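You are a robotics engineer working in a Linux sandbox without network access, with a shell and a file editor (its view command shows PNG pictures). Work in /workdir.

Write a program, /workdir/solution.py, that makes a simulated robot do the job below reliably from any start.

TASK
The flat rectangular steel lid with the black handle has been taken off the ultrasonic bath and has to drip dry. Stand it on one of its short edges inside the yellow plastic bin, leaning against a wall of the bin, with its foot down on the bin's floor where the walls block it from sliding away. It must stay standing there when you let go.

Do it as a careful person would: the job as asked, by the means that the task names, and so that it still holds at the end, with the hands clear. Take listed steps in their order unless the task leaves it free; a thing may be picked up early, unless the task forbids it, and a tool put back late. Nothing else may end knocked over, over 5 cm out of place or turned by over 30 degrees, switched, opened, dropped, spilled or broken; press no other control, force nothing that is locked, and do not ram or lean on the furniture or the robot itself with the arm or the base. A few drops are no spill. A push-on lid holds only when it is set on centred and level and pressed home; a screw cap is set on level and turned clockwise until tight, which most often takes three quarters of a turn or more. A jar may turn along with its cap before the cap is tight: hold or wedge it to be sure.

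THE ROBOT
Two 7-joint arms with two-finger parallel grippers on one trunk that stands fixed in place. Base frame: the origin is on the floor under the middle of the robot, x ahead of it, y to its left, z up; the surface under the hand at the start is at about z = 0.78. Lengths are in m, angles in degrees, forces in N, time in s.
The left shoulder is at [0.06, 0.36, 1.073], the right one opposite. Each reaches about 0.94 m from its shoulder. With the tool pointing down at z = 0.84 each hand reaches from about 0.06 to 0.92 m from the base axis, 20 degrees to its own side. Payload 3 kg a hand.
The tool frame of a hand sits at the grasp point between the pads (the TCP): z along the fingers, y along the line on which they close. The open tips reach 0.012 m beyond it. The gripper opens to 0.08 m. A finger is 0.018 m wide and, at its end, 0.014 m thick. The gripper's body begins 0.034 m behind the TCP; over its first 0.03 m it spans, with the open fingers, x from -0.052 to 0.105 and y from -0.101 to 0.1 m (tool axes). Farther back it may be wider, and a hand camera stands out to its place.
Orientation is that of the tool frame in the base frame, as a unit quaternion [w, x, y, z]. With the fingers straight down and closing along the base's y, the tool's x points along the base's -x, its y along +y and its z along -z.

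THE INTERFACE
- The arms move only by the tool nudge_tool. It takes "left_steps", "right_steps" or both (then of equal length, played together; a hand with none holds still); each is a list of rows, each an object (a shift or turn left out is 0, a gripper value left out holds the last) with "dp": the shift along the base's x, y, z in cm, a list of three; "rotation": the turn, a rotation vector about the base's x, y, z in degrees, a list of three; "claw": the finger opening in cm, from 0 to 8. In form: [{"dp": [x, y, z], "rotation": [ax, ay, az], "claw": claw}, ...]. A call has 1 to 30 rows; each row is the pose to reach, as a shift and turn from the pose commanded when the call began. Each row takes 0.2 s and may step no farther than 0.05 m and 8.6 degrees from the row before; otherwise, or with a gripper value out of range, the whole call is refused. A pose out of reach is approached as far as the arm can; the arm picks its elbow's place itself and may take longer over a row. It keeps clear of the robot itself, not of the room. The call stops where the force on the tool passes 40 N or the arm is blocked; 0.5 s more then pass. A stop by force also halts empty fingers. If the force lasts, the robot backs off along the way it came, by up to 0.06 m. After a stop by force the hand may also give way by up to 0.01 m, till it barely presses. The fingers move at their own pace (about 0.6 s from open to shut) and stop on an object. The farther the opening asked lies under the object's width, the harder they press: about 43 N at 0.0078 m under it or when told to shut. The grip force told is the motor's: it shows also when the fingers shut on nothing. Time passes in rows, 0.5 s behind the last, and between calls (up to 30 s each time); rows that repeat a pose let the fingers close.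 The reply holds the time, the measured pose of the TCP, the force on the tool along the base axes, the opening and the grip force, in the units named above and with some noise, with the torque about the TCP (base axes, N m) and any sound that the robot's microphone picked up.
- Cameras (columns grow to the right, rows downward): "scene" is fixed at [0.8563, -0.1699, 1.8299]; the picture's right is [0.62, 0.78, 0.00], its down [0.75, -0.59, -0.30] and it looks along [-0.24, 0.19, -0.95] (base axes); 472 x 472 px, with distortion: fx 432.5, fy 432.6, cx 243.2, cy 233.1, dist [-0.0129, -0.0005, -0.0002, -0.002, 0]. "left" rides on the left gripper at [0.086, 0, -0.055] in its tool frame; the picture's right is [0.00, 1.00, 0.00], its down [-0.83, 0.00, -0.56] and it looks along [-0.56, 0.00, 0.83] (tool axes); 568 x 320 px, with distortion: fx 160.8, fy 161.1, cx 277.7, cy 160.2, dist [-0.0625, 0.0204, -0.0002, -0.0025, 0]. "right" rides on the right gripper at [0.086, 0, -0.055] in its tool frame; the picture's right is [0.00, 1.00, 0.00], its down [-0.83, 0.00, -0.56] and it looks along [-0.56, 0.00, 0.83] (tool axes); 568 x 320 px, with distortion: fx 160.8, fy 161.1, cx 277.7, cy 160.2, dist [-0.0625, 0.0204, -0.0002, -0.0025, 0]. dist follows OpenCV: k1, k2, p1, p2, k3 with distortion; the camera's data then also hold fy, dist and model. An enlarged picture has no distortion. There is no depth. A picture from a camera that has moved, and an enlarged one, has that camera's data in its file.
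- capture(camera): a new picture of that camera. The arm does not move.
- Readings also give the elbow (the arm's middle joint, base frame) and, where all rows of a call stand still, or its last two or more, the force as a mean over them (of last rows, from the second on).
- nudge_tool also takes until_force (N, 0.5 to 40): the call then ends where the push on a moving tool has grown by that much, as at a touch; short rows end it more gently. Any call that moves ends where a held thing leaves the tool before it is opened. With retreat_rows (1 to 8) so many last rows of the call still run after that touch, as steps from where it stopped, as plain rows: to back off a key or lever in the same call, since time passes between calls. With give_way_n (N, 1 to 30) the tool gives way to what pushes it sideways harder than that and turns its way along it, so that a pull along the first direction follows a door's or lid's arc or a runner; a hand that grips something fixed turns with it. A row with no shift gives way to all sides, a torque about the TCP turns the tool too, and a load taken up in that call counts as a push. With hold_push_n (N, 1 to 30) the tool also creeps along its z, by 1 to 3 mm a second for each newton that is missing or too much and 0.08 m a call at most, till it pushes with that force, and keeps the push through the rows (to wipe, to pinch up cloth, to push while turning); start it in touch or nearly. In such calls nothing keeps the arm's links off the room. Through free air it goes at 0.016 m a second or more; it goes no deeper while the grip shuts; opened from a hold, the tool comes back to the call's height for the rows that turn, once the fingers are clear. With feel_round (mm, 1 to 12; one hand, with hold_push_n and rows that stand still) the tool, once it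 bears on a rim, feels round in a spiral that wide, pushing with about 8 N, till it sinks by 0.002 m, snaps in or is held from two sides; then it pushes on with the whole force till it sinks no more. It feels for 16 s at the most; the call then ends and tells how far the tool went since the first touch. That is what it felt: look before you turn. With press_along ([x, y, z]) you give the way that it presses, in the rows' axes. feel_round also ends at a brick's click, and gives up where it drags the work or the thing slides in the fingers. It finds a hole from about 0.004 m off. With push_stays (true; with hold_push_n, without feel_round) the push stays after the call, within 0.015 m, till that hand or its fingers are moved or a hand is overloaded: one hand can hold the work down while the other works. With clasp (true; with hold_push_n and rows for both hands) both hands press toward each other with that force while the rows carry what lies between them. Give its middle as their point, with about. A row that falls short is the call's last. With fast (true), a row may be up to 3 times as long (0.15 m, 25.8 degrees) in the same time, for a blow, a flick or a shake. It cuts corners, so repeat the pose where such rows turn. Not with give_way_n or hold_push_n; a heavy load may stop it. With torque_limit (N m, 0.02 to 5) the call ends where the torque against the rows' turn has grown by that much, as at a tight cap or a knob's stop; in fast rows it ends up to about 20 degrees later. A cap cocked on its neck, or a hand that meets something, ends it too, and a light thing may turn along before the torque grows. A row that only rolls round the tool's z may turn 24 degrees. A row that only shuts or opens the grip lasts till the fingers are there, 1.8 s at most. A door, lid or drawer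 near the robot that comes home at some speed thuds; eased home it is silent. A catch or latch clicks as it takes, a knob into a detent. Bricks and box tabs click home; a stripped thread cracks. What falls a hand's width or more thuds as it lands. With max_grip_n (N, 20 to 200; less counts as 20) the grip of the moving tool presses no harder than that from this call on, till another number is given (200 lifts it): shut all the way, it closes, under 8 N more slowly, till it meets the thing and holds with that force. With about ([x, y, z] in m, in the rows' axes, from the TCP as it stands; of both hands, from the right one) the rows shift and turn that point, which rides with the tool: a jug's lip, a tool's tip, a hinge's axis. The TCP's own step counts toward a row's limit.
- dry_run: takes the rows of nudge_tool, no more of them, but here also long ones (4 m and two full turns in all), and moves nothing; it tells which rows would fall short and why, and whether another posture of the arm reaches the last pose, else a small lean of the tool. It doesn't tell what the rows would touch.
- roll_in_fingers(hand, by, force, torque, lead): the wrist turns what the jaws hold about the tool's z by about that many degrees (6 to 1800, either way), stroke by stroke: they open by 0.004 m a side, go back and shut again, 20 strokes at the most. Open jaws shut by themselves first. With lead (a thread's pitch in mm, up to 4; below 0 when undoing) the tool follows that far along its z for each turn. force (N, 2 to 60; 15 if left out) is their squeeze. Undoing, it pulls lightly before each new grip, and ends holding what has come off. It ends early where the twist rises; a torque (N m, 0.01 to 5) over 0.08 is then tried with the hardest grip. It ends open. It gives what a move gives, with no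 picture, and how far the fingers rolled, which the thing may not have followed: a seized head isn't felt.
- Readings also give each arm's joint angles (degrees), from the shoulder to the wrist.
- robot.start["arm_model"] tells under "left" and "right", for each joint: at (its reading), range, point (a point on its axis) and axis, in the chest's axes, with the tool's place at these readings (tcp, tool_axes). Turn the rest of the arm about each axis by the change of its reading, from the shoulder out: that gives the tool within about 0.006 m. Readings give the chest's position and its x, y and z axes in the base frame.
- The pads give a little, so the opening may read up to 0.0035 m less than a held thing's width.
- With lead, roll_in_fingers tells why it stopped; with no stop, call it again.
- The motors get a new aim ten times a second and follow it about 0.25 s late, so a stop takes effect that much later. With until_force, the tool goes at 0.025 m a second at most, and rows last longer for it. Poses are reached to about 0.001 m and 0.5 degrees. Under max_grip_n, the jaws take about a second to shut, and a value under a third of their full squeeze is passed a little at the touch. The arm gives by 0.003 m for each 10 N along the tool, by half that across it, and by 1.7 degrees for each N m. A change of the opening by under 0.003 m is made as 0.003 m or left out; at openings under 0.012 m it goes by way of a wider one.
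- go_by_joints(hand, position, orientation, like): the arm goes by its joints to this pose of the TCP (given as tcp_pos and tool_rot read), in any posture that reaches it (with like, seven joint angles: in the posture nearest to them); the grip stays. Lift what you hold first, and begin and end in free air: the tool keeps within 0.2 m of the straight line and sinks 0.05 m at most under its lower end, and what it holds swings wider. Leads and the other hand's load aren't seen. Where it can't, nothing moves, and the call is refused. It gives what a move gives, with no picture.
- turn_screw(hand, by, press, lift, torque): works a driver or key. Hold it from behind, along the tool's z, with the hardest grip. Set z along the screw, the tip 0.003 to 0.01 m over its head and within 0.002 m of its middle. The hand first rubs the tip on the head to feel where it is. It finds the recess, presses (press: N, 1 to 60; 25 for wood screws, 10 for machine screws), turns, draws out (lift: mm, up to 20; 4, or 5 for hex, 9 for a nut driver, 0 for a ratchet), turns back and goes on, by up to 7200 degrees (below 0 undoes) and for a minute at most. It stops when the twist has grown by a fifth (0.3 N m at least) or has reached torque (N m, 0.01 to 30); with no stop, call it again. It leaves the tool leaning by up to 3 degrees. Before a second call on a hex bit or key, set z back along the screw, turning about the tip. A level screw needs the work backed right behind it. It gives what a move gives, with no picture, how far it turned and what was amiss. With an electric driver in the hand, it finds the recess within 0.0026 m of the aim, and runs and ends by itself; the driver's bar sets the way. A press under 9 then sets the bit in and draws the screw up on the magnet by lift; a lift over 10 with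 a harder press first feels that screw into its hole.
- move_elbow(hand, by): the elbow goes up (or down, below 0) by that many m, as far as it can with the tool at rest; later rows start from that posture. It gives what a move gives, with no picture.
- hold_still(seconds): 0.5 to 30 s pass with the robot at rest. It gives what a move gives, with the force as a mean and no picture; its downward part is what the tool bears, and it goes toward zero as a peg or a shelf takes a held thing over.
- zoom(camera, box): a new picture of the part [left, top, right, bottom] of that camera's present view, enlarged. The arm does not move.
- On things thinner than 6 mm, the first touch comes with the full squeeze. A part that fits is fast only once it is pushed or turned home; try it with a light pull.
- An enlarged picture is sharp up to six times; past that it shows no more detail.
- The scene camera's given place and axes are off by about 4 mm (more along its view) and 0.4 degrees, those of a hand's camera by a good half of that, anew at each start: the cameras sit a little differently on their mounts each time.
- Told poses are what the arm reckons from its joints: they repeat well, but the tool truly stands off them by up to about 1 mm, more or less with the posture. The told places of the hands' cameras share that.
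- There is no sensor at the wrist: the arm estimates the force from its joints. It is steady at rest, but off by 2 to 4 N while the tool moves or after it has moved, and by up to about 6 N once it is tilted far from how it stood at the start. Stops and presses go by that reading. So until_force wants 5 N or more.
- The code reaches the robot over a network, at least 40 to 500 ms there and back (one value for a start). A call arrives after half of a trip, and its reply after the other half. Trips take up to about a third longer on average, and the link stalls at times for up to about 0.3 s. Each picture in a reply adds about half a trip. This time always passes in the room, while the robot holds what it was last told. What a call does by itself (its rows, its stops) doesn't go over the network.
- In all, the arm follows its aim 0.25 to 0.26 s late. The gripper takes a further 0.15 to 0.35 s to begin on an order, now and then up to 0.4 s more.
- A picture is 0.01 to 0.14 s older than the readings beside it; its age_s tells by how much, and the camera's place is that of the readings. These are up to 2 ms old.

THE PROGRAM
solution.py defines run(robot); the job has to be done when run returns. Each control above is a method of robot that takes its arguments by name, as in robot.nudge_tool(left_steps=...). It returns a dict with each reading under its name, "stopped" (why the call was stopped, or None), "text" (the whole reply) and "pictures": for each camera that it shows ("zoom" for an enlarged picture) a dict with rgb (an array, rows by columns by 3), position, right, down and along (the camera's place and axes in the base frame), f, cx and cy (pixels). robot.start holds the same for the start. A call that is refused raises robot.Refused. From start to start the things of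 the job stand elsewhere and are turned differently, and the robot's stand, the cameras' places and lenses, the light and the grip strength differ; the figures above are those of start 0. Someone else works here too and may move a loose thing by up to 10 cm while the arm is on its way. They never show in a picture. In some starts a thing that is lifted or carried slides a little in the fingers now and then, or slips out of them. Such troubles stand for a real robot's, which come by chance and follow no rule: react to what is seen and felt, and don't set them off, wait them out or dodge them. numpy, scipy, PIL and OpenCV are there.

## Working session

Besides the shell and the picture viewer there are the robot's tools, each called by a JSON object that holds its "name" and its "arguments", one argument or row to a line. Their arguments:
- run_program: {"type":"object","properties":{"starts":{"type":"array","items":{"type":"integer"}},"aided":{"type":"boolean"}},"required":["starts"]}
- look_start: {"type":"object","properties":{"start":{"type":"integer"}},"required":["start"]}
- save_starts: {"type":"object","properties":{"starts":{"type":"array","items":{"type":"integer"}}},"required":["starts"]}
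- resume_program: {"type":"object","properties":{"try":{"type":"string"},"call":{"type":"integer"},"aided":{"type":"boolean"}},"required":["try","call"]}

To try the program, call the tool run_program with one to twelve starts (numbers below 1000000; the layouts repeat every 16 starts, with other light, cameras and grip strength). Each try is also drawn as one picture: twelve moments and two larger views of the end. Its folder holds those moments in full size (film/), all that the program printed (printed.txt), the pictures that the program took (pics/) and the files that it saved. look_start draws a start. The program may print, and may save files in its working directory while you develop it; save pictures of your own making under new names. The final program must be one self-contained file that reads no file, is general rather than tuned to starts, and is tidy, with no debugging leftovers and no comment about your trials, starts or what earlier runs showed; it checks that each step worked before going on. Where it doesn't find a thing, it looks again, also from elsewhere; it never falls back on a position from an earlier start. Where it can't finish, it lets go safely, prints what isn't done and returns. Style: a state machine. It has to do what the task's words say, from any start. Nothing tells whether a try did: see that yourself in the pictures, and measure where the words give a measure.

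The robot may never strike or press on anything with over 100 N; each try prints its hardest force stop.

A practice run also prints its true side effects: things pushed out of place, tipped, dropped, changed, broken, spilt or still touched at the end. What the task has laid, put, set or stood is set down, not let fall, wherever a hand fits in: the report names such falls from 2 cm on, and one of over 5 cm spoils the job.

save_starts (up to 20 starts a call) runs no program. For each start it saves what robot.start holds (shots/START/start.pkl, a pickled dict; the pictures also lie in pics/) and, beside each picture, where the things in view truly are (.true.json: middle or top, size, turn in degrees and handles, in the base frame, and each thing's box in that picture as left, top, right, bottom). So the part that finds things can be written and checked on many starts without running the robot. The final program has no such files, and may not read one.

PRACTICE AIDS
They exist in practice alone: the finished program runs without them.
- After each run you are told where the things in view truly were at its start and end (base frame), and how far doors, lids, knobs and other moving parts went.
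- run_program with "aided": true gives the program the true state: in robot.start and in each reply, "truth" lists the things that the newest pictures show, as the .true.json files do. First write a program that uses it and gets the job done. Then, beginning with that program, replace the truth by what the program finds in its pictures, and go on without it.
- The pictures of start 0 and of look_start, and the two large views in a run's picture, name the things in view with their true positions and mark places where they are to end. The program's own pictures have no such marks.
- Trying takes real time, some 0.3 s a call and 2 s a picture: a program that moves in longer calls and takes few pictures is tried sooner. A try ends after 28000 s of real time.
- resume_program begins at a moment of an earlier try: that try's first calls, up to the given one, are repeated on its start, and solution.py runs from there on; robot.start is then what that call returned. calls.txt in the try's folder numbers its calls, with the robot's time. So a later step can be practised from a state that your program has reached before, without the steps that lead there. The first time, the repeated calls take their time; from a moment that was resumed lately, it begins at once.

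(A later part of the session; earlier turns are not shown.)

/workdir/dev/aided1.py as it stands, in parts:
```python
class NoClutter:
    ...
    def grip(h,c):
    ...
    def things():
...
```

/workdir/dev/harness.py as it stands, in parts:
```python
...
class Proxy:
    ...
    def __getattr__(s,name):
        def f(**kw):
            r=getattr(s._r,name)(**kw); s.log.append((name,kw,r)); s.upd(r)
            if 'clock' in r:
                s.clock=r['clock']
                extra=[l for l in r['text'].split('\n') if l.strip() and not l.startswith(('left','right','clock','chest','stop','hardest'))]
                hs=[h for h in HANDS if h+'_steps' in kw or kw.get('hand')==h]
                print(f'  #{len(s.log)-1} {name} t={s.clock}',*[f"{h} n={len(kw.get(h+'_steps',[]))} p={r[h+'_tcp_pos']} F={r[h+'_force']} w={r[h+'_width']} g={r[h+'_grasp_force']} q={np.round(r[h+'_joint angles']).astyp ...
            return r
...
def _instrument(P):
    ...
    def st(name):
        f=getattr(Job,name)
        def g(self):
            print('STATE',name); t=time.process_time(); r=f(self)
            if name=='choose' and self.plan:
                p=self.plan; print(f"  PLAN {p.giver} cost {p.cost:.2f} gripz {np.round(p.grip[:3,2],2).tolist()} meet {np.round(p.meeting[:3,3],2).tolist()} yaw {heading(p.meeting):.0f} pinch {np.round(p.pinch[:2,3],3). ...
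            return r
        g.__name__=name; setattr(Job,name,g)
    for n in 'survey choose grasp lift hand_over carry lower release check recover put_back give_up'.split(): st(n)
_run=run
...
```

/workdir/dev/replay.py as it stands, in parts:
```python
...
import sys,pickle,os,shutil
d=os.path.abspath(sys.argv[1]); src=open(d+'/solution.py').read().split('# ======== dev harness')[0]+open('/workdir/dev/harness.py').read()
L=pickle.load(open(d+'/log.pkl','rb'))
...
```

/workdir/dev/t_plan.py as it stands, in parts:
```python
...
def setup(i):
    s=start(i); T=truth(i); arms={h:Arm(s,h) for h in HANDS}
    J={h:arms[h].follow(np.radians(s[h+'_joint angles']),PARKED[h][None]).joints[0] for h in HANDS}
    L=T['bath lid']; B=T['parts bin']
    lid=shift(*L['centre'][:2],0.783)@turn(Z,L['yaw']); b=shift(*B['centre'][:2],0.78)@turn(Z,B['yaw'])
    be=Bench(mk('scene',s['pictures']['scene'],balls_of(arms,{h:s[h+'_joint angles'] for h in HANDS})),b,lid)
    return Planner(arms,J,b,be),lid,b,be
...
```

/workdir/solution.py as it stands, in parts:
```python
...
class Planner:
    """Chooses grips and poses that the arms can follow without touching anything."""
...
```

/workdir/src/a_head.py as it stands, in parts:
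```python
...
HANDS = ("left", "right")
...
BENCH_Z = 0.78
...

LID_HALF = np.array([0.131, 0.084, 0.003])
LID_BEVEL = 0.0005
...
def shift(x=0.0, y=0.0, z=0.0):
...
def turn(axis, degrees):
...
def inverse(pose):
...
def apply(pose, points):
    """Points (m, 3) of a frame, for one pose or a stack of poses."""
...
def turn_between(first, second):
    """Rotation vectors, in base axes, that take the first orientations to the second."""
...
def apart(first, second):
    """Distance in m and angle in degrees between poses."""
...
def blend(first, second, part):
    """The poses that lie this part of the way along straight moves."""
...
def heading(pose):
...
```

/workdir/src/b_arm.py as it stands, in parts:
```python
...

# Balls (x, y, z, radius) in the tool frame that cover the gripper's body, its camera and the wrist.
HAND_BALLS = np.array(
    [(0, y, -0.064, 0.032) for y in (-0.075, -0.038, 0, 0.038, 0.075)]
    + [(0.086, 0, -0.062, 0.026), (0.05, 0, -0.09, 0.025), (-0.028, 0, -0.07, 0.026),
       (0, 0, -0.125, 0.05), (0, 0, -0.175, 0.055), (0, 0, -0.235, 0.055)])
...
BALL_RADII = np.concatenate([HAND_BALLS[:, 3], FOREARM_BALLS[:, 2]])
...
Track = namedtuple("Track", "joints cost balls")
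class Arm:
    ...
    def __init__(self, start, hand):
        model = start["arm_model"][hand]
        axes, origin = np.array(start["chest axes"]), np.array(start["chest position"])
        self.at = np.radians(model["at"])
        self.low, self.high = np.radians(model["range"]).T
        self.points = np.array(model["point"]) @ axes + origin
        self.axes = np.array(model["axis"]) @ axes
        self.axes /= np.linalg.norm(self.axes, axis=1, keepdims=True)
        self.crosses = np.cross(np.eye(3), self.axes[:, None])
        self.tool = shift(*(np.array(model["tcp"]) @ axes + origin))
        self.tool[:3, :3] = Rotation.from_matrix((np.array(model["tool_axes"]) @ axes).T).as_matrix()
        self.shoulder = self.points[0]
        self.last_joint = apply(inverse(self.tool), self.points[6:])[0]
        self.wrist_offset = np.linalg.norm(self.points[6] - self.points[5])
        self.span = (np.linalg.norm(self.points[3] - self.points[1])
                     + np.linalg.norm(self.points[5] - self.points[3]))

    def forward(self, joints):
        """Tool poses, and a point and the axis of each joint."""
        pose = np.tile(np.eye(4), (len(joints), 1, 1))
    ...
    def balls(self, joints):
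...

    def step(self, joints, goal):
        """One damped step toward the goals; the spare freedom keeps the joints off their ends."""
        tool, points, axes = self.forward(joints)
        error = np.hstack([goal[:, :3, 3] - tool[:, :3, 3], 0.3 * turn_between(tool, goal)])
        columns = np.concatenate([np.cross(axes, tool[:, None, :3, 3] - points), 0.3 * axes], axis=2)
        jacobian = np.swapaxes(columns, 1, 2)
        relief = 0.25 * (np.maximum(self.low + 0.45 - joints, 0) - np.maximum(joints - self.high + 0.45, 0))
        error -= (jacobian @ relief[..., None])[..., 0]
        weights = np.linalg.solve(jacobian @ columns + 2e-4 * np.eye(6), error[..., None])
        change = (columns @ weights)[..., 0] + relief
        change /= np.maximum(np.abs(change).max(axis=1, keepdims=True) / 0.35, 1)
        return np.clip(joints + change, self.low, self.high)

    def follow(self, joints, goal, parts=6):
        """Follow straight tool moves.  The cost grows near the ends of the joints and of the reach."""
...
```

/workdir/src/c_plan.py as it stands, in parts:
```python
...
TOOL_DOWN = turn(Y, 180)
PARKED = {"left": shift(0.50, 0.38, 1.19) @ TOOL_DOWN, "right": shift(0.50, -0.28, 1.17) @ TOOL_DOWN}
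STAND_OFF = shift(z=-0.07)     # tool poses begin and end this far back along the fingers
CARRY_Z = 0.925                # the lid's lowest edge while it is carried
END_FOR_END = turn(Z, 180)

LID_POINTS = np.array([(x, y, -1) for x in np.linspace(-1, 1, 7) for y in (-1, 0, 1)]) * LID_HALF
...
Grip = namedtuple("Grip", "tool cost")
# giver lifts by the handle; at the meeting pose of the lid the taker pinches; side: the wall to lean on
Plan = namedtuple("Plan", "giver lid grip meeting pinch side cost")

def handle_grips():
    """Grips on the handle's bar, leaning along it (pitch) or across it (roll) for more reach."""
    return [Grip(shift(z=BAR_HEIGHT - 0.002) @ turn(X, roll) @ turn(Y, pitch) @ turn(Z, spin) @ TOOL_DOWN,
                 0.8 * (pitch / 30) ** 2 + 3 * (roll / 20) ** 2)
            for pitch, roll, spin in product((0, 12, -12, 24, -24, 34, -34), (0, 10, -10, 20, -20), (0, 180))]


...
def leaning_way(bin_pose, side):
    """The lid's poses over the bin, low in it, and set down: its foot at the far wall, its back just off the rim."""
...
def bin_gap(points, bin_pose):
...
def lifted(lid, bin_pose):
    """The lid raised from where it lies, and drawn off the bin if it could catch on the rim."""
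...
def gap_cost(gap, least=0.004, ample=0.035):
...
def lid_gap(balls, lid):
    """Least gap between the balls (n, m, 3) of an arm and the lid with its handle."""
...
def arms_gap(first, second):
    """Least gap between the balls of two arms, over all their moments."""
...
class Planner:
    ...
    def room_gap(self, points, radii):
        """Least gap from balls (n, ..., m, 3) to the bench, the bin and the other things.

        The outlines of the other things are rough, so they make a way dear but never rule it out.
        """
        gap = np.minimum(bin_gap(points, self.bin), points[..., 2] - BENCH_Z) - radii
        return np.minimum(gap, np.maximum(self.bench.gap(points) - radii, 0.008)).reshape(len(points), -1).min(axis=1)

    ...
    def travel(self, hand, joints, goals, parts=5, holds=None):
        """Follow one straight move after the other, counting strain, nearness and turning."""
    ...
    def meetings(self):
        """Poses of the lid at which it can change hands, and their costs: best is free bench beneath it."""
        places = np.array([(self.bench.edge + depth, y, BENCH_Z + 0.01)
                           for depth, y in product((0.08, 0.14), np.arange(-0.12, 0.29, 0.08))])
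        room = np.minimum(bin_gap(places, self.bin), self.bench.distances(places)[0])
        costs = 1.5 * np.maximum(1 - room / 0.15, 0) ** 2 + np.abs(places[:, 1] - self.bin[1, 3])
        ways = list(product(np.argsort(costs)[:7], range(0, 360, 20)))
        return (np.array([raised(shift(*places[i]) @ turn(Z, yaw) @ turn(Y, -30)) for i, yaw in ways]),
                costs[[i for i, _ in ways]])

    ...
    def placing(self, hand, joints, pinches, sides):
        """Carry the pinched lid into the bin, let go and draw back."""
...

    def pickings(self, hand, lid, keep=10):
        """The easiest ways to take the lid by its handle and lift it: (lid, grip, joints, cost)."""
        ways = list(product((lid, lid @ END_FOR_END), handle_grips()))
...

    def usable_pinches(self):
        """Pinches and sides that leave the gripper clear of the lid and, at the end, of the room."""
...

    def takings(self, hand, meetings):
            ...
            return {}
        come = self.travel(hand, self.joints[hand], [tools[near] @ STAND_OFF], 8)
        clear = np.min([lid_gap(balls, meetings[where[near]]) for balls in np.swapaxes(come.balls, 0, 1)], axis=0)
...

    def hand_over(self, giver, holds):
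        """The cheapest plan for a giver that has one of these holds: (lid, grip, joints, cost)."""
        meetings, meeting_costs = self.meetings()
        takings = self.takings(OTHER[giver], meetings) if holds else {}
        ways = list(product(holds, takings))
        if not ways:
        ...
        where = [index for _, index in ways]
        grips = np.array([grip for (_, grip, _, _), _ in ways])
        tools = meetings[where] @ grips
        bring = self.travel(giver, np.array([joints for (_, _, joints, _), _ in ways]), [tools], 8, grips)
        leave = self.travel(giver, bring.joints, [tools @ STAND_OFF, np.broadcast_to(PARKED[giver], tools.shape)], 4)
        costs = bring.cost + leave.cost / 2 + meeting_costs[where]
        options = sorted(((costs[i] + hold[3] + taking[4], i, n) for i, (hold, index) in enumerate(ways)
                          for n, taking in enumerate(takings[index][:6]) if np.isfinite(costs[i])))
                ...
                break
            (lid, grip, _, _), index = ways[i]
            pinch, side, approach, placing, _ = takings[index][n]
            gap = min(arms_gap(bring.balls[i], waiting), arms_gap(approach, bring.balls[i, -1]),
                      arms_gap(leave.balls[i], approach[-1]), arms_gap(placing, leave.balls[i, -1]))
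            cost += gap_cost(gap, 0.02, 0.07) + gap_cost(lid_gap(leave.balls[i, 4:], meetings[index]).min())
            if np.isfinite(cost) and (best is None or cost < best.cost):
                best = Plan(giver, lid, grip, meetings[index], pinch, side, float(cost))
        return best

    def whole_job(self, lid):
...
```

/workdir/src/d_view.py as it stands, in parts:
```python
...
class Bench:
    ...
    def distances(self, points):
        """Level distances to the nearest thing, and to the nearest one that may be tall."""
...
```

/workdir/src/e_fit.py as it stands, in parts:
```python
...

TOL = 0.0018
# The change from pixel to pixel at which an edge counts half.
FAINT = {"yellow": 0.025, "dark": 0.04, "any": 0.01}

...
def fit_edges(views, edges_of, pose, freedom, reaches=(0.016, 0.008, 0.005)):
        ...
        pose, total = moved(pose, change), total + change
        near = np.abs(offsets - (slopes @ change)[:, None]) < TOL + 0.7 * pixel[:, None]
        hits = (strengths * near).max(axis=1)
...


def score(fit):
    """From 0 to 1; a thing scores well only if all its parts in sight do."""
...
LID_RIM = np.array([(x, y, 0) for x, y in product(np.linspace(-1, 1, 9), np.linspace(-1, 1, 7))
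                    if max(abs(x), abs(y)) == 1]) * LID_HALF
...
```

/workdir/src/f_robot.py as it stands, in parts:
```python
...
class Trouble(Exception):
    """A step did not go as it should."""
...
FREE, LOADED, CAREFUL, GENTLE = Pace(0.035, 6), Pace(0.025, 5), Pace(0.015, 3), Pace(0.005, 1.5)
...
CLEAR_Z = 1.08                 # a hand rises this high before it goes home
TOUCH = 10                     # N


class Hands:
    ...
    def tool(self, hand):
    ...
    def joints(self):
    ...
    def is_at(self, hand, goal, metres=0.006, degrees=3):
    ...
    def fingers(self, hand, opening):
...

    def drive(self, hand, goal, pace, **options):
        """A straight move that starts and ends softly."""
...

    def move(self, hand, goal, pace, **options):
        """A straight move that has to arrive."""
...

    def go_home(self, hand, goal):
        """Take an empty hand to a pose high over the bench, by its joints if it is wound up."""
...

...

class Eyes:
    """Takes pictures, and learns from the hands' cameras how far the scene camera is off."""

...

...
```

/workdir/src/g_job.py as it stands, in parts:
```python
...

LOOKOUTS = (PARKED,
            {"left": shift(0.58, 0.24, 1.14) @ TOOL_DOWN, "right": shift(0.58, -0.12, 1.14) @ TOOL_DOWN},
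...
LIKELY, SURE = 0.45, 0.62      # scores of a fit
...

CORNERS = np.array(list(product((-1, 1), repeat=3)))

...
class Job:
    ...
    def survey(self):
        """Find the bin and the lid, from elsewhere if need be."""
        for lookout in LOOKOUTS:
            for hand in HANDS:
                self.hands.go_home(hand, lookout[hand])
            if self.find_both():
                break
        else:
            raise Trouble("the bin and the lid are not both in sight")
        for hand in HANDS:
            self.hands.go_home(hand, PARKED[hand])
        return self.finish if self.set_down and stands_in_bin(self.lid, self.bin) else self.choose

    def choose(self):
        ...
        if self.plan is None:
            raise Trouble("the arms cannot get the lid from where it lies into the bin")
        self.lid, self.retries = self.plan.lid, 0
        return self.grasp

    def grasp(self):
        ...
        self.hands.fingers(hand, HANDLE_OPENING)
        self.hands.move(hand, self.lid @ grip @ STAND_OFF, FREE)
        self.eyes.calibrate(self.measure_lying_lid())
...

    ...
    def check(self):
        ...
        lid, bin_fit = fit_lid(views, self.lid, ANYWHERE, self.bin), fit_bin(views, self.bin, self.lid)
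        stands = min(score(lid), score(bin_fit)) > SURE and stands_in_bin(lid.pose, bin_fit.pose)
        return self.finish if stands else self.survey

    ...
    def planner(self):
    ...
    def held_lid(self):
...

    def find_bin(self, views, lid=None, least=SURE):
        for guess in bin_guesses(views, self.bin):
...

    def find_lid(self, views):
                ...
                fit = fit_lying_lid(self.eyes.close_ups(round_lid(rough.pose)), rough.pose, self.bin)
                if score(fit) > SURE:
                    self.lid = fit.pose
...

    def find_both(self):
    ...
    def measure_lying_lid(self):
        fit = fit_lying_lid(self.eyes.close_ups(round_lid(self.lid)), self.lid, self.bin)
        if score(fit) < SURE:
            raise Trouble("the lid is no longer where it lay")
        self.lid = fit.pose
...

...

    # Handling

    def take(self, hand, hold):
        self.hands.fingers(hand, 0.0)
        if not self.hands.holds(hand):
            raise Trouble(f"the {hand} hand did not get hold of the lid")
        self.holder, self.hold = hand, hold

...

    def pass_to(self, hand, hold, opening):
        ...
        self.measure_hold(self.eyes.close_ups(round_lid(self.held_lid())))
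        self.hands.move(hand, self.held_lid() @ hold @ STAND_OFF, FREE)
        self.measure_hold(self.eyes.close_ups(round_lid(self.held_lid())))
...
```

```bash
cd /workdir; python - <<'E'
import re
def sub(f,a,b,n=1):
    s=open(f).read(); assert s.count(a)>=1,(f,a); open(f,'w').write(s.replace(a,b) if n==0 else s.replace(a,b,n))
sub('src/a_head.py','''LID_HALF = ''','''SHELF_X, SHELF_Y = 0.42, 0.495  # shelves stand at the robot's left, behind this x and beyond this y

LID_HALF = ''')
sub('src/b_arm.py','''# Balls (x, y, z, radius) in the tool''','''# Joint angles at which the hands wait, high over the bench's edge; the left elbow is tucked in.
REST = {"left": (-26, -23, 23, 123, 9, 79, -5), "right": (6, -20, 4, 126, 1, 75, 9)}

# Balls (x, y, z, radius) in the tool''')
sub('src/b_arm.py','''                     + np.linalg.norm(self.points[5] - self.points[3]))
''','''                     + np.linalg.norm(self.points[5] - self.points[3]))
        self.rest = np.radians(REST[hand])
        self.parked = self.forward(self.rest[None])[0][0]
''')
open('src/b_arm.py','a').write('''
    def homing(self, joints):
        """The arm's balls on its way to rest, going by its joints."""
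        return np.stack([self.balls(joints + part * (self.rest - joints)) for part in np.linspace(0.1, 1, 7)], axis=1)
''')
sub('src/c_plan.py','''PARKED = {"left": shift(0.50, 0.38, 1.19) @ TOOL_DOWN, "right": shift(0.50, -0.28, 1.17) @ TOOL_DOWN}
''','')
sub('src/c_plan.py','''        """Least gap from balls (n, ..., m, 3) to the bench, the bin and the other things.
''','''        """Least gap from balls (n, ..., m, 3) to the bench, the shelves, the bin and the other things.
''')
sub('src/c_plan.py','''        gap = np.minimum(bin_gap(points, self.bin), points[..., 2] - BENCH_Z) - radii
''','''        shelves = np.hypot(np.maximum(points[..., 0] - SHELF_X, 0), np.maximum(SHELF_Y - points[..., 1], 0))
        gap = np.minimum.reduce([bin_gap(points, self.bin), points[..., 2] - BENCH_Z, shelves]) - radii
''')
sub('src/c_plan.py','np.arange(-0.12, 0.29, 0.08)','np.arange(-0.12, 0.24, 0.07)')
sub('src/c_plan.py','''        leave = self.travel(giver, bring.joints, [tools @ STAND_OFF, np.broadcast_to(PARKED[giver], tools.shape)], 4)
''','''        leave = self.travel(giver, bring.joints, [tools @ STAND_OFF], 2)
        home = self.arms[giver].homing(leave.joints)
''')
sub('src/c_plan.py','''arms_gap(leave.balls[i], approach[-1]), arms_gap(placing, leave.balls[i, -1]))
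            cost += gap_cost(gap, 0.02, 0.07) + gap_cost(lid_gap(leave.balls[i, 4:], meetings[index]).min())''','''arms_gap(np.concatenate([leave.balls[i], home[i]]), approach[-1]), arms_gap(placing, home[i, -1]))
            cost += gap_cost(gap, 0.02, 0.07) + gap_cost(lid_gap(home[i], meetings[index]).min())''')
sub('dev/t_plan.py',"J={h:arms[h].follow(np.radians(s[h+'_joint angles']),PARKED[h][None]).joints[0] for h in HANDS}","J={h:arms[h].rest for h in HANDS}")
E
cat > dev/t_cover.py <<'E'
import sys; sys.path.insert(0,'/workdir/dev')
from t_plan import *
def spots(pl,lid,b,be,rng,n,lo=0.05,hi=0.10):
    out=[]
    while len(out)<n:
        a=rng.uniform(0,2*np.pi); r=rng.uniform(lo,hi)
        l=shift(r*np.cos(a),r*np.sin(a))@lid@turn(Z,rng.uniform(-10,10))
        P=apply(l,np.vstack([LID_POINTS,LID_RIM]))
        if bin_gap(P,b).min()<0.003 or l[0,3]<be.edge+0.04 or (be.distances(P)[0]<0.001).mean()>0.08: continue
        out.append(l)
    return out
if __name__=='__main__':
    n=int(sys.argv[1])
    for i in map(int,sys.argv[2:]):
        pl,lid,b,be=setup(i); rng=np.random.default_rng(i); t=time.time(); R=[]
        for l in [lid]+spots(pl,lid,b,be,rng,n):
            p=pl.whole_job(l)
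            R.append(f'{p.giver[0]}{p.cost:.1f}' if p else f"NONE({l[0,3]:.2f},{l[1,3]:.2f},{heading(l):.0f};{len(pl.pickings('left',l))},{len(pl.pickings('right',l))})")
        print(i,f'{(time.time()-t)/(n+1):.1f}s',*R,flush=True)
E
python - <<'E'
import sys; sys.path.insert(0,'/workdir/dev')
from t_plan import *
pl,*_=setup(0)
for h in HANDS: print(np.round(pl.arms[h].parked,3).tolist())
E
export OMP_NUM_THREADS=1 OPENBLAS_NUM_THREADS=1; (python dev/t_cover.py 8 0 1 2 3 4 5 6 7 > /tmp/a.txt & python dev/t_cover.py 8 8 9 10 11 12 13 14 15 > /tmp/b.txt; wait); cat /tmp/a.txt /tmp/b.txt
```

```text
Traceback (most recent call last):
  File "<stdin>", line 2, in <module>
  File "/workdir/dev/t_plan.py", line 2, in <module>
    from t_vis import *
  File "/workdir/dev/t_vis.py", line 3, in <module>
    exec(source())
    ~~~~^^^^^^^^^^
  File "<string>", line 1044, in <module>
NameError: name 'PARKED' is not defined
Traceback (most recent call last):
  File "/workdir/dev/t_cover.py", line 2, in <module>
    from t_plan import *
  File "/workdir/dev/t_plan.py", line 2, in <module>
    from t_vis import *
  File "/workdir/dev/t_vis.py", line 3, in <module>
    exec(source())
    ~~~~^^^^^^^^^^
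  File "<string>", line 1044, in <module>
NameError: name 'PARKED' is not defined
Traceback (most recent call last):
  File "/workdir/dev/t_cover.py", line 2, in <module>
    from t_plan import *
  File "/workdir/dev/t_plan.py", line 2, in <module>
    from t_vis import *
  File "/workdir/dev/t_vis.py", line 3, in <module>
    exec(source())
    ~~~~^^^^^^^^^^
  File "<string>", line 1044, in <module>
NameError: name 'PARKED' is not defined
```

```bash
cd /workdir; cat > dev/ed.py <<'E'
def sub(f,a,b):
    f='/workdir/src/'+f if not f.startswith('dev/') else '/workdir/'+f
    s=open(f).read(); assert s.count(a)==1,(f,s.count(a),a); open(f,'w').write(s.replace(a,b))
def between(f,a,b,new):
    f='/workdir/src/'+f
    s=open(f).read(); i=s.index(a); j=s.index(b,i); open(f,'w').write(s[:i]+new+s[j:])
E
python - <<'E'
import sys; sys.path.insert(0,'dev')
from ed import *
between('f_robot.py','    def go_home(','class Eyes','''    def is_home(self, hand):
        return np.abs(np.subtract(self.readings[f"{hand}_joint angles"], REST[hand])).max() < 8

    def swing_home(self, hand):
        """Go to rest by the joints, which also unwinds the arm."""
        goal = self.arms[hand].parked
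        x, y, z, w = Rotation.from_matrix(goal[:3, :3]).as_quat()
        self.readings = self.robot.go_by_joints(hand=hand, position=goal[:3, 3].tolist(), orientation=[w, x, y, z],
                                                like=list(REST[hand]))

    def go_home(self, hand):
        """Take an empty hand that is in free air to rest."""
        if self.is_home(hand):
            return
        try:
            self.swing_home(hand)
        except self.robot.Refused:
            self.drive(hand, self.arms[hand].parked, FREE)
            self.swing_home(hand)
        if not self.is_at(hand, self.arms[hand].parked, 0.02, 10):
            raise Trouble(f"the {hand} hand did not get out of the way")

    def withdraw(self, hand):
        """Draw an empty hand back along its fingers, up, and out of the way."""
        if not self.is_at(hand, self.arms[hand].parked, 0.05, 20):
            self.drive(hand, self.tool(hand) @ STAND_OFF, CAREFUL)
            if self.tool(hand)[2, 3] < CLEAR_Z - 0.02:
                self.drive(hand, shift(z=CLEAR_Z - self.tool(hand)[2, 3]) @ self.tool(hand), FREE)
        self.go_home(hand)


''')
between('g_job.py','LOOKOUTS = ','CORNERS =','''# Shifts of the hands from their places of rest, to look from elsewhere.
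LOOKOUTS = ({}, {"left": shift(0.08, -0.10, -0.05), "right": shift(0.08, 0.16, -0.03)},
            {"left": shift(0.02, 0.06, 0.03), "right": shift(-0.08, -0.17, 0.03)})
HANDLE_OPENING, PLATE_OPENING = 0.032, 0.055
LIKELY, SURE_BIN, SURE_LID = 0.42, 0.55, 0.62      # scores of a fit
MOST_RETRIES = 2               # with the lid in a hand, before it is laid back
MOST_SETBACKS = 14             # in all

''')
between('g_job.py','        for lookout in LOOKOUTS:','        return self.finish if self.set_down','''        for lookout in LOOKOUTS:
            self.all_home()
            for hand, step in lookout.items():
                self.hands.drive(hand, step @ self.hands.tool(hand), FREE)
            if self.find_both():
                break
        else:
            raise Trouble("the bin and the lid are not both in sight")
        self.all_home()
''')
sub('g_job.py','''    # Handling

''','''    # Handling

    def all_home(self):
        for hand in HANDS:
            self.hands.go_home(hand)

''')
sub('g_job.py','min(score(lid), score(bin_fit)) > SURE and','score(lid) > SURE_LID and score(bin_fit) > SURE_BIN and')
sub('g_job.py','least=SURE)','least=SURE_BIN)')
sub('g_job.py','''                if score(fit) > SURE:''','''                if score(fit) > SURE_LID:''')
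sub('g_job.py','''        if score(fit) < SURE:
            raise Trouble("the lid is no longer''','''        if score(fit) < SURE_LID:
            raise Trouble("the lid is no longer''')
sub('g_job.py','''        if score(fit) < SURE:
            raise Trouble("the lid is not seen''','''        if score(fit) < LIKELY:
            raise Trouble("the lid is not seen''')
sub('g_job.py','''        if score(fit) < SURE:
            raise Trouble("the bin is no''','''        if score(fit) < SURE_BIN:
            raise Trouble("the bin is no''')
sub('e_fit.py','''TOL = 0.0018
''','''ON_EDGE = 0.0018               # m
''')
sub('e_fit.py','< TOL + 0.7','< ON_EDGE + 0.7')
sub('e_fit.py','''FAINT = {"yellow": 0.025, "dark": 0.04, "any": 0.01}''','''FAINT = {"yellow": 0.02, "dark": 0.033, "any": 0.008}''')
E
python - <<'E'
import sys; sys.path.insert(0,'/workdir/dev')
from t_plan import *
pl,*_=setup(0)
for h in HANDS: print(np.round(pl.arms[h].parked,3).tolist())
E
export OMP_NUM_THREADS=1 OPENBLAS_NUM_THREADS=1; (python dev/t_cover.py 8 0 1 2 3 4 5 6 7 > /tmp/a.txt & python dev/t_cover.py 8 8 9 10 11 12 13 14 15 > /tmp/b.txt; wait); cat /tmp/a.txt /tmp/b.txt
```

```text
[[-1.0, -0.026, -0.009, 0.503], [-0.025, 1.0, -0.002, 0.348], [0.009, -0.002, -1.0, 1.189], [0.0, 0.0, 0.0, 1.0]]
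[[-1.0, -0.008, -0.017, 0.498], [-0.008, 1.0, -0.01, -0.28], [0.017, -0.01, -1.0, 1.163], [0.0, 0.0, 0.0, 1.0]]
0 1.6s l5.2 l3.0 l3.9 l2.5 l3.9 l2.8 NONE(0.80,0.33,-153;0,0) NONE(0.74,0.32,-163;0,0) l6.4
1 1.4s l3.3 l2.0 l6.6 l3.9 l2.5 NONE(0.85,0.27,118;0,0) NONE(0.81,0.28,123;0,0) NONE(0.91,0.19,114;0,0) l6.3
2 0.9s l7.6 NONE(0.89,0.26,0;0,0) l3.9 NONE(0.82,0.23,-8;0,0) l3.5 NONE(0.85,0.23,-9;0,0) l4.4 NONE(0.86,0.28,-7;0,0) l4.4
3 0.5s NONE(0.74,0.33,-6;0,0) NONE(0.79,0.36,0;0,0) l12.9 l12.9 NONE(0.79,0.38,-6;0,0) NONE(0.67,0.37,-1;0,0) NONE(0.80,0.32,-3;0,0) l7.7 NONE(0.81,0.32,-10;0,0)
4 1.1s l3.7 l3.3 l4.6 l2.8 NONE(0.67,0.33,-87;0,0) NONE(0.78,0.33,-92;0,0) l3.2 l3.9 l3.3
5 1.0s l9.8 NONE(0.75,0.31,-28;0,0) NONE(0.72,0.29,-35;0,0) NONE(0.85,0.26,-31;0,0) NONE(0.68,0.30,-18;0,0) l6.9 l5.2 NONE(0.75,0.36,-35;0,0) l4.3
6 1.0s NONE(0.71,0.30,-3;0,0) r6.0 NONE(0.64,0.37,-0;0,0) r4.5 NONE(0.74,0.33,4;0,0) NONE(0.81,0.30,4;0,0) NONE(0.75,0.34,-3;0,0) NONE(0.75,0.25,-4;0,0) r5.0
7 1.8s l3.4 l3.9 NONE(0.97,0.10,16;0,0) l2.5 l3.9 r2.6 NONE(0.92,0.16,1;0,0) NONE(0.95,0.11,9;0,0) l2.7
8 1.6s l3.1 NONE(0.68,0.34,-72;0,0) l2.0 l4.7 l4.6 l3.8 l2.3 l4.0 l6.8
9 3.0s l1.2 l1.4 r1.5 l1.5 l2.7 r1.9 l2.7 l1.7 l1.3
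10 0.7s l5.8 NONE(0.94,0.13,-46;0,0) NONE(0.93,0.21,-60;0,0) NONE(0.97,0.13,-56;0,0) l2.5 NONE(0.93,0.13,-48;0,0) NONE(0.94,0.22,-58;0,0) NONE(0.92,0.10,-44;0,0) l3.2
11 0.7s l6.4 NONE(0.85,0.33,-58;0,0) NONE(0.86,0.28,-51;0,0) NONE(0.85,0.30,-51;0,0) l3.4 l3.0 NONE(0.82,0.35,-60;0,0) NONE(0.75,0.34,-65;0,0) l4.1
12 0.4s NONE(0.74,0.29,3;0,0) NONE(0.74,0.39,-3;0,0) NONE(0.77,0.35,-2;0,0) NONE(0.71,0.24,11;0,0) NONE(0.79,0.33,1;0,0) NONE(0.67,0.31,12;0,0) NONE(0.74,0.35,6;0,0) NONE(0.83,0.33,6;0,0) NONE(0.76,0.34,8;0,0)
13 1.6s l2.5 l2.6 l4.3 l3.8 l2.9 r2.2 l3.3 r1.8 l6.5
14 2.3s l4.8 l2.6 l2.9 l2.3 r2.0 l3.7 l2.8 r3.1 l3.6
15 1.4s l7.6 l4.1 l8.3 l4.3 l5.3 l5.3 l4.8 l4.4 l5.3
```

```bash
cd /workdir; python - <<'E'
import sys; sys.path.insert(0,'dev')
from ed import *
s=open('src/b_arm.py').read(); s=s[:s.index('    def step(')]+'''    def step(self, joints, goal, tuck=False):
        """One damped step toward the goals; the spare freedom keeps the joints off their ends, and may tuck the elbow in."""
        tool, points, axes = self.forward(joints)
        error = np.hstack([goal[:, :3, 3] - tool[:, :3, 3], 0.3 * turn_between(tool, goal)])
        columns = np.concatenate([np.cross(axes, tool[:, None, :3, 3] - points), 0.3 * axes], axis=2)
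        jacobian = np.swapaxes(columns, 1, 2)
        relief = 0.25 * (np.maximum(self.low + 0.45 - joints, 0) - np.maximum(joints - self.high + 0.45, 0))
        if tuck:
            outward = np.cross(axes[:, :3], points[:, 3:4] - points[:, :3])[..., 1]
            relief[:, :3] -= 30 * np.clip(points[:, 3, 1:2] - TUCKED_Y, 0, 0.04) * outward
        error -= (jacobian @ relief[..., None])[..., 0]
        weights = np.linalg.solve(jacobian @ columns + 2e-4 * np.eye(6), error[..., None])
        change = (columns @ weights)[..., 0] + relief
        change /= np.maximum(np.abs(change).max(axis=1, keepdims=True) / 0.35, 1)
        return np.clip(joints + change, self.low, self.high)

    def strain(self, joints, goal):
        """A cost that grows near the ends of the joints and of the reach, and is endless off the goal."""
        tool, points, _ = self.forward(joints)
        distance, angle = apart(tool, goal)
        room = np.degrees(np.minimum(joints - self.low, self.high - joints).min(axis=1))
        slack = self.span - np.linalg.norm(points[:, 5] - self.shoulder, axis=1)
        strain = np.maximum(1 - room / 20, 0) ** 2 + np.maximum(1 - slack / 0.03, 0) ** 2
        return np.where((distance > 0.003) | (angle > 1.5), np.inf, 3 * strain)

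    def along_line(self, joints, goal, parts, tuck=False):
        """The postures along straight tool moves, each with its aim."""
        joints = np.broadcast_to(joints, (len(goal), 7))
        first = self.forward(joints)[0]
        for part in np.arange(1, parts + 1) / parts:
            aim = blend(first, goal, part)
            for _ in range(4):
                joints = self.step(joints, aim, tuck)
            yield joints, aim

    def follow(self, joints, goal, parts=6):
        """Straight tool moves, in which the arm finds its own posture."""
        postures, aims = zip(*self.along_line(joints, goal, parts))
        return Track(postures[-1], np.max(list(map(self.strain, postures, aims)), axis=0),
                     np.stack(list(map(self.balls, postures)), axis=1))

    def sweep(self, first, last):
        """The arm's balls as it goes by its joints from the first postures to the last."""
        return np.stack([self.balls(first + part * (last - first)) for part in np.linspace(0.125, 1, 8)], axis=1)

    def swing(self, joints, goal):
        """Moves by the joints, to postures with the elbow tucked in."""
        last = list(self.along_line(joints, goal, 6, tuck=True))[-1][0]
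        for _ in range(3):
            last = self.step(last, goal)
        return Track(last, self.strain(last, goal), self.sweep(joints, last))
'''
open('src/b_arm.py','w').write(s)
sub('b_arm.py','''"right": (6, -20, 4, 126, 1, 75, 9)}
''','''"right": (6, -20, 4, 126, 1, 75, 9)}
TUCKED_Y = 0.28
''')
sub('c_plan.py','self.arms[giver].homing(leave.joints)','self.arms[giver].sweep(leave.joints, self.arms[giver].rest)')
between('c_plan.py','    def pickings(','    def usable_pinches','''    def reach_down(self, hand, goals):
        """Swing to the first tool poses and follow straight moves to the others: the postures swung to, and the track."""
        come = self.arms[hand].swing(self.joints[hand], goals[0])
        track = self.travel(hand, come.joints, goals[1:], 3)
        cost = np.maximum(come.cost + gap_cost(self.room_gap(come.balls, BALL_RADII)), track.cost)
        return come.joints, track._replace(cost=cost + 0.1 * np.abs(come.joints - self.joints[hand]).max(axis=1))

    def pickings(self, hand, lid, keep=10):
        """The easiest ways to take the lid by its handle and lift it."""
        ways = list(product((lid, lid @ END_FOR_END), handle_grips()))
        tools = np.array([pose @ grip.tool for pose, grip in ways])
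        lift = lifted(lid, self.bin) @ inverse(lid)
        postures, track = self.reach_down(hand, [tools @ STAND_OFF, tools, lift @ tools])
        cost = track.cost + [grip.cost for _, grip in ways]
        cost[lid_gap(apply(tools, HAND_BALLS[:, :3]), np.array([pose for pose, _ in ways])) < 0.002] = np.inf
        return [Picking(ways[i][0], ways[i][1].tool, postures[i], track.joints[i], cost[i])
                for i in np.argsort(cost)[:keep] if np.isfinite(cost[i])]

''')
between('c_plan.py','# giver lifts by','def handle_grips','''# posture: the joints over the handle; lifted: those with the lid lifted
Picking = namedtuple("Picking", "lid grip posture lifted cost")
# giver lifts by the handle; at the meeting pose of the lid the taker pinches; side: the wall to lean on
Plan = namedtuple("Plan", "giver lid grip posture meeting pinch side cost")


''')
sub('c_plan.py','''one of these holds: (lid, grip, joints, cost)."""''','''one of these pickings."""''')
sub('c_plan.py','def hand_over(self, giver, holds)','def hand_over(self, giver, pickings)')
sub('c_plan.py','if holds else {}','if pickings else {}')
sub('c_plan.py','product(holds, takings)','product(pickings, takings)')
sub('c_plan.py','[grip for (_, grip, _, _), _ in ways]','[picking.grip for picking, _ in ways]')
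sub('c_plan.py','[joints for (_, _, joints, _), _ in ways]','[picking.lifted for picking, _ in ways]')
sub('c_plan.py','hold[3] + taking[4], i, n) for i, (hold, index)','picking.cost + taking[4], i, n) for i, (picking, index)')
sub('c_plan.py','(lid, grip, _, _), index = ways[i]','picking, index = ways[i]')
sub('c_plan.py','Plan(giver, lid, grip, meetings[index]','Plan(giver, picking.lid, picking.grip, picking.posture, meetings[index]')
E
export OMP_NUM_THREADS=1 OPENBLAS_NUM_THREADS=1; (python dev/t_cover.py 8 0 1 2 3 4 5 6 7 > /tmp/a.txt & python dev/t_cover.py 8 8 9 10 11 12 13 14 15 > /tmp/b.txt; wait); cat /tmp/a.txt /tmp/b.txt
```

```text
0 2.1s l1.6 l1.3 l2.3 l1.1 l2.1 l1.6 l2.4 l2.2 l2.2
1 1.6s l1.9 l1.0 l4.2 l1.6 l1.3 l2.6 l1.9 l7.1 l1.8
2 1.4s l4.2 l5.2 l3.4 l2.3 l3.6 l2.9 l2.3 l4.1 l3.9
3 1.6s l3.3 l3.8 l2.9 l3.5 l3.9 l4.2 l2.6 l2.6 l2.8
4 1.6s l1.8 l1.9 l2.3 l1.6 l2.7 l2.3 l2.0 l1.8 l1.9
5 1.7s l3.0 l3.3 l2.8 l4.8 l3.6 l3.0 l2.5 l3.6 l2.3
6 2.4s l3.3 l3.2 l4.5 l2.8 l3.7 l3.3 l3.7 l2.9 l3.0
7 1.5s l3.3 l3.5 NONE(0.97,0.10,16;0,0) l2.4 l3.4 l2.3 l5.7 NONE(0.95,0.11,9;0,0) l2.5
8 1.5s l1.6 l2.0 l1.4 l2.0 l2.0 l1.8 l1.4 l1.8 l2.4
9 3.3s l1.0 l1.2 l1.1 l1.0 l1.3 l1.1 l1.2 l1.1 l1.1
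10 1.0s l3.1 NONE(0.94,0.13,-46;0,0) l7.2 NONE(0.97,0.13,-56;0,0) l1.7 NONE(0.93,0.13,-48;0,0) l9.9 NONE(0.92,0.10,-44;0,0) l2.0
11 1.5s l2.1 l3.6 l2.8 l2.9 l1.5 l1.6 l3.1 l2.1 l1.7
12 1.5s l3.7 l5.2 l5.0 l3.0 l3.7 l4.0 l4.0 l3.8 l4.6
13 1.8s l2.5 l2.4 l4.2 l3.5 l2.9 l2.2 l2.6 r1.9 l6.4
14 2.1s l1.8 l1.6 l1.7 l1.5 l1.7 l1.9 l1.8 l1.6 l1.7
15 1.0s l3.0 l2.5 l3.9 l2.6 l4.1 l3.2 l3.5 l2.6 l2.6
```

```bash
cd /workdir; python - <<'E'
import sys; sys.path.insert(0,'dev')
from ed import *
between('c_plan.py','# posture: the joints over','def handle_grips','''# joints: the giver's, with the lid lifted
Picking = namedtuple("Picking", "lid grip joints cost")
# approach, placing: the taker's balls on those ways
Taking = namedtuple("Taking", "pinch approach placing cost")
# The giver lifts the lid with the grip and brings it to the meeting pose, where the other hand pinches it.
Plan = namedtuple("Plan", "giver lid grip meeting pinch cost")
# first, last: tool poses with the fingertips on the plate
Drag = namedtuple("Drag", "hand first last cost")


''')
between('c_plan.py','    def reach_down(','    def usable_pinches','''    def approach(self, hand, goals):
        """Swing to stand off the first tool poses, then go straight to them and to the others."""
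        come = self.arms[hand].swing(self.joints[hand], goals[0] @ STAND_OFF)
        track = self.travel(hand, come.joints, goals, 3)
        cost = np.maximum(come.cost + gap_cost(self.room_gap(come.balls, BALL_RADII)), track.cost)
        return Track(track.joints, cost + 0.15 * np.abs(come.joints - self.joints[hand]).max(axis=1),
                     np.concatenate([come.balls, track.balls], axis=1))

    def pickings(self, hand, lid, keep=10):
        """The easiest ways to take the lid by its handle and lift it."""
        ways = list(product((lid, lid @ END_FOR_END), handle_grips()))
        tools = np.array([pose @ grip.tool for pose, grip in ways])
        track = self.approach(hand, [tools, lifted(lid, self.bin) @ inverse(lid) @ tools])
        cost = track.cost + [grip.cost for _, grip in ways]
        cost[lid_gap(apply(tools, HAND_BALLS[:, :3]), np.array([pose for pose, _ in ways])) < 0.002] = np.inf
        return [Picking(ways[i][0], ways[i][1].tool, track.joints[i], cost[i])
                for i in np.argsort(cost)[:keep] if np.isfinite(cost[i])]

''')
between('c_plan.py','        come = self.travel(hand, self.joints[hand], [tools[near] @ STAND_OFF]','    def hand_over','''        come = self.approach(hand, [tools[near]])
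        clear = np.min([lid_gap(come.balls[:, moment], meetings[where[near]]) for moment in range(SWEEP_PARTS)], axis=0)
        cost[near] += come.cost + gap_cost(clear, 0.02, 0.05)
        good = np.isfinite(cost[near])
        if not good.any():
            return {}
        near, approach = near[good], come.balls[good]
        place = self.placing(hand, come.joints[good], pinches[near], sides[near])
        total = cost[near] + place.cost
        found = {}
        for i in np.argsort(total)[:np.isfinite(total).sum()]:
            found.setdefault(where[near[i]], []).append(Taking(pinches[near[i]], approach[i], place.balls[i], total[i]))
        return found

''')
sub('c_plan.py','picking.lifted for','picking.joints for')
sub('c_plan.py','taking[4]','taking.cost')
sub('c_plan.py','pinch, side, approach, placing, _ = takings','pinch, approach, placing, _ = takings')
sub('c_plan.py','picking.grip, picking.posture, meetings[index], pinch, side, float(cost))','picking.grip, meetings[index], pinch, float(cost))')
sub('b_arm.py','np.linspace(0.125, 1, 8)]','parts]')
sub('b_arm.py','''to the last."""
        return np.stack([self''','''to the last."""
        parts = np.arange(1, SWEEP_PARTS + 1) / SWEEP_PARTS
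        return np.stack([self''')
sub('b_arm.py','''TUCKED_Y = 0.28
''','''TUCKED_Y = 0.28
SWEEP_PARTS = 10
''')
open('src/c_plan.py','a').write('''
    def dragging(self, lid):
        """The easiest way to pull a far lid toward a shoulder with the fingertips on its plate, or None."""
        drags = []
        for hand, aside in product(HANDS, range(-45, 46, 15)):
            x, y, _ = self.arms[hand].shoulder - lid[:3, 3]
            frame = shift(*lid[:3, 3]) @ turn(Z, np.degrees(np.arctan2(y, x)) + aside)
            out = np.min((LID_HALF[:2] - 0.025) / np.maximum(np.abs(frame[:3, 0] @ lid[:3, :2]), 1e-6))
            firsts = np.array([frame @ shift(out, 0, LID_HALF[2] + 0.018) @ turn(Z, -aside) @ turn(Y, pitch)
                               @ turn(Z, spin) @ TOOL_DOWN for pitch, spin in product((15, 25, 35, 45), (0, 180))])
            pull = shift(*(DRAG_LENGTH * frame[:3, 0]))
            swept = np.concatenate([apply(blend(lid, pull @ lid, part), LID_POINTS) for part in (0.5, 1)])
            room = np.minimum(bin_gap(swept, self.bin), np.maximum(self.bench.distances(swept)[0], 0.008)).min()
            costs = self.approach(hand, [firsts, pull @ firsts]).cost + gap_cost(room) + (aside / 45) ** 2
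            drags += [Drag(hand, first, pull @ first, cost) for first, cost in zip(firsts, costs) if np.isfinite(cost)]
        return min(drags, key=lambda drag: drag.cost, default=None)
''')
sub('c_plan.py','END_FOR_END = ','DRAG_LENGTH = 0.09\nEND_FOR_END = ')
between('f_robot.py','    def is_home(','    def withdraw(','''    def swing(self, hand, goal, posture=None):
        """Go through free air by the joints, which fixes the arm's posture at the end."""
        if posture is None:
            posture = self.arms[hand].swing(self.joints()[hand], goal[None]).joints[0]
        x, y, z, w = Rotation.from_matrix(goal[:3, :3]).as_quat().tolist()
        try:
            self.readings = self.robot.go_by_joints(hand=hand, position=goal[:3, 3].tolist(), orientation=[w, x, y, z],
                                                    like=np.degrees(posture).tolist())
        except self.robot.Refused:
            self.drive(hand, goal, FREE)
        self.check_arrival(hand, goal)

    def go_home(self, hand):
        arm = self.arms[hand]
        if np.degrees(np.abs(self.joints()[hand] - arm.rest)).max() > 8:
            self.swing(hand, arm.parked, arm.rest)

''')
between('f_robot.py','    def move(','    def swing(','''    def check_arrival(self, hand, goal):
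        if self.readings["stopped"] or not self.is_at(hand, goal):
            raise Trouble(f"the {hand} hand did not arrive: {self.readings['stopped'] or 'out of reach'}")

    def move(self, hand, goal, pace, **options):
        """A straight move that has to arrive."""
        self.drive(hand, goal, pace, **options)
        self.check_arrival(hand, goal)

''')
sub('g_job.py','self.hands.move(hand, self.lid @ grip @ STAND_OFF, FREE)','self.hands.swing(hand, self.lid @ grip @ STAND_OFF)')
sub('g_job.py','self.hands.move(hand, self.held_lid() @ hold @ STAND_OFF, FREE)','self.hands.swing(hand, self.held_lid() @ hold @ STAND_OFF)')
sub('g_job.py','''            raise Trouble("the arms cannot get the lid from where it lies into the bin")
        self.lid, self.retries = self.plan.lid, 0
        return self.grasp
''','''            return self.fetch
        self.lid, self.retries = self.plan.lid, 0
        return self.grasp

    def fetch(self):
        """Pull a lid that lies too far for a grip nearer, with the fingertips on its plate."""
        drag = self.planner().dragging(self.lid)
        if drag is None:
            raise Trouble("the arms cannot get the lid from where it lies")
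        self.hands.fingers(drag.hand, 0.0)
        self.hands.swing(drag.hand, drag.first @ STAND_OFF)
        self.measure_lying_lid()
        self.hands.drive(drag.hand, drag.first, CAREFUL, until_force=TOUCH)
        self.hands.press(drag.hand)
        self.hands.drive(drag.hand, shift(*(drag.last - drag.first)[:3, 3]) @ self.hands.tool(drag.hand), GENTLE, **PRESS_DOWN)
        self.hands.withdraw(drag.hand)
        self.setbacks += 1
        return self.survey
''')
sub('f_robot.py','''TOUCH = 10                     # N
''','''TOUCH = 10                     # N
PRESS_DOWN = {"hold_push_n": 10, "press_along": [0, 0, -1]}
''')
sub('f_robot.py','''    def drive(''','''    def press(self, hand):
        self.readings = self.robot.nudge_tool(**{f"{hand}_steps": [{}] * 6}, **PRESS_DOWN)

    def drive(''')
sub('dev/harness.py',"""lean {heading(leaning_way(self.bin,p.side)[2]):.0f} ""","")
sub('dev/harness.py',"survey choose grasp","survey choose fetch grasp")
sub('dev/harness.py',"""r['stopped'] or '',*extra)""","""('like '+str(np.round(np.subtract(r[kw['hand']+'_joint angles'],kw['like'])).astype(int).tolist()) if 'like' in kw else ''),f"ey={r['left_elbow'][1]:.3f}" if 'left' in hs else '',r['stopped'] or '',*extra)""")
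sub('dev/t_cover.py','''else f"NONE(''','''else f"DRAG{(lambda d:d and (d.hand[0]+'%.1f'%d.cost))(pl.dragging(l))}(''')
E
export OMP_NUM_THREADS=1 OPENBLAS_NUM_THREADS=1; (python dev/t_cover.py 8 0 1 2 3 4 5 6 7 > /tmp/a.txt & python dev/t_cover.py 8 8 9 10 11 12 13 14 15 > /tmp/b.txt; wait); cat /tmp/a.txt /tmp/b.txt
```

```text
0 1.9s l1.8 l1.5 l2.5 l1.3 l2.3 l1.8 l2.6 l2.3 l2.4
1 1.8s l2.0 l1.1 l4.3 l1.7 l1.4 l2.7 l2.0 l7.2 l1.9
2 1.7s l4.4 l5.3 l3.5 l2.4 l3.7 l3.1 l2.4 l4.3 l4.0
3 1.5s l3.4 l4.1 l3.0 l3.7 l4.2 l4.3 l2.8 l2.7 l3.0
4 1.7s l1.9 l2.1 l2.4 l1.7 l2.8 l2.5 l2.1 l1.9 l2.1
5 1.3s l3.1 l3.4 l3.0 l4.9 l3.7 l3.1 l2.6 l3.7 l2.4
6 1.8s l3.4 l3.3 l4.6 l2.9 l3.8 l3.5 l3.8 l3.0 l3.1
7 1.6s l3.5 l3.6 DRAGl1.9(0.97,0.10,16;0,0) l2.6 l3.6 l2.5 l7.4 DRAGl1.8(0.95,0.11,9;0,0) l2.6
8 1.9s l1.7 l2.1 l1.5 l2.1 l2.1 l2.0 l1.5 l1.9 l2.5
9 3.4s l1.2 l1.3 l1.2 l1.1 l1.4 l1.2 l1.3 l1.2 l1.2
10 1.2s l3.3 DRAGl0.7(0.94,0.13,-46;0,0) l7.3 DRAGl0.8(0.97,0.13,-56;0,0) l1.9 DRAGl0.6(0.93,0.13,-48;0,0) l10.0 DRAGl0.6(0.92,0.10,-44;0,0) l2.1
11 1.6s l2.2 l3.8 l3.0 l3.0 l1.6 l1.7 l3.2 l2.2 l1.8
12 1.6s l3.9 l5.4 l5.1 l3.2 l3.8 l4.3 l4.2 l3.9 l4.8
13 1.4s l2.7 l2.5 l4.3 l3.6 l3.1 l2.3 l2.7 l2.6 l6.5
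14 2.1s l1.9 l1.7 l1.7 l1.6 l1.8 l2.0 l1.8 l1.7 l1.8
15 1.4s l3.1 l2.7 l4.1 l2.8 l4.2 l3.4 l3.7 l2.8 l2.8
```

```bash
cd /workdir; python - <<'E'
import sys; sys.path.insert(0,'dev')
from ed import *
sub('b_arm.py','np.where((distance > 0.003) | (angle > 1.5), np.inf','np.where((distance > 0.003) | (angle > 1.5) | (strain > 0.7), np.inf')
E
cat > dev/force_drag.py <<'E'

_wj=Planner.whole_job; _n=[0]
def _whole(self,lid):
    _n[0]+=1
    return None if _n[0]==1 else _wj(self,lid)
Planner.whole_job=_whole
E
cat src/*.py dev/harness.py dev/force_drag.py > solution.py
```

```text
(no output)
```

{"name": "run_program", "arguments": {
  "starts": [26,24],
  "aided": true
}}

```text
start 26: the program ran to its end; ended at 104 s after 79 calls; force stops 0; side effects: none; picture: runs/012_start26/film.png
truly, at the start (base frame, m): bath lid middle [0.881, 0.151, 0.796], turned -53.0 degrees; parts bin middle [0.775, -0.167, 0.842], turned 175.0 degrees
truly, at the end (base frame, m): bath lid middle [0.753, -0.163, 0.882], turned 175.0 degrees; parts bin middle [0.775, -0.167, 0.842], turned 175.0 degrees
truly, parts that move: air valve lever turns from 0 (shut) to 90 (open) degrees: 0 at the start, 0 to 0 on the way, 0 at the end; tester probe slides from 0 (shut) to 110 (open) mm: 0 at the start, 0 to 0 on the way, 0 at the end; air pressure selector turns from -45 (shut) to 45 (open) degrees: 45 at the start, 45 to 45 on the way, 45 at the end; measure button slides from 0 (shut) to 4 (open) mm: -0 at the start, -0 to -0 on the way, -0 at the end; blow-off hood turns from 0 (shut) to 105 (open) degrees: -0 at the start, -0 to -0 on the way, -0 at the end
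Done: the lid stands in the bin.

start 24: the program ran to its end; ended at 128 s after 103 calls; force stops 0; side effects: none; picture: runs/012_start24/film.png
truly, at the start (base frame, m): bath lid middle [0.723, 0.248, 0.796], turned -68.0 degrees; parts bin middle [0.825, -0.113, 0.842], turned -10.0 degrees; lab beaker middle [0.78, 0.47, 0.827], turned -90.0 degrees
truly, at the end (base frame, m): bath lid middle [0.805, -0.109, 0.882], turned 170.0 degrees; parts bin middle [0.827, -0.114, 0.842], turned -10.0 degrees; valve spring middle [0.722, -0.286, 0.805], turned -90.0 degrees; valve spring middle [0.722, -0.328, 0.805], turned -50.0 degrees; valve spring middle [0.722, -0.37, 0.805], turned -10.0 degrees; valve spring middle [0.722, -0.412, 0.805], turned 30.0 degrees
truly, parts that move: measure button slides from 0 (shut) to 4 (open) mm: -0 at the start, -0 to -0 on the way, -0 at the end; tester probe slides from 0 (shut) to 110 (open) mm: 0 at the start, 0 to 0 on the way, 0 at the end; air pressure selector turns from -45 (shut) to 45 (open) degrees: 45 at the start, 45 to 45 on the way, 45 at the end; blow-off hood turns from 0 (shut) to 105 (open) degrees: -0 at the start, -0 to -0 on the way, -0 at the end; blow-off stop button slides from 0 (shut) to 4 (open) mm: -0 at the start, -0 to -0 on the way, -0 at the end
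Setback in lift: the left hand did not arrive: stopped in row 7 (left hand): the held thin | Done: the lid stands in the bin.
```

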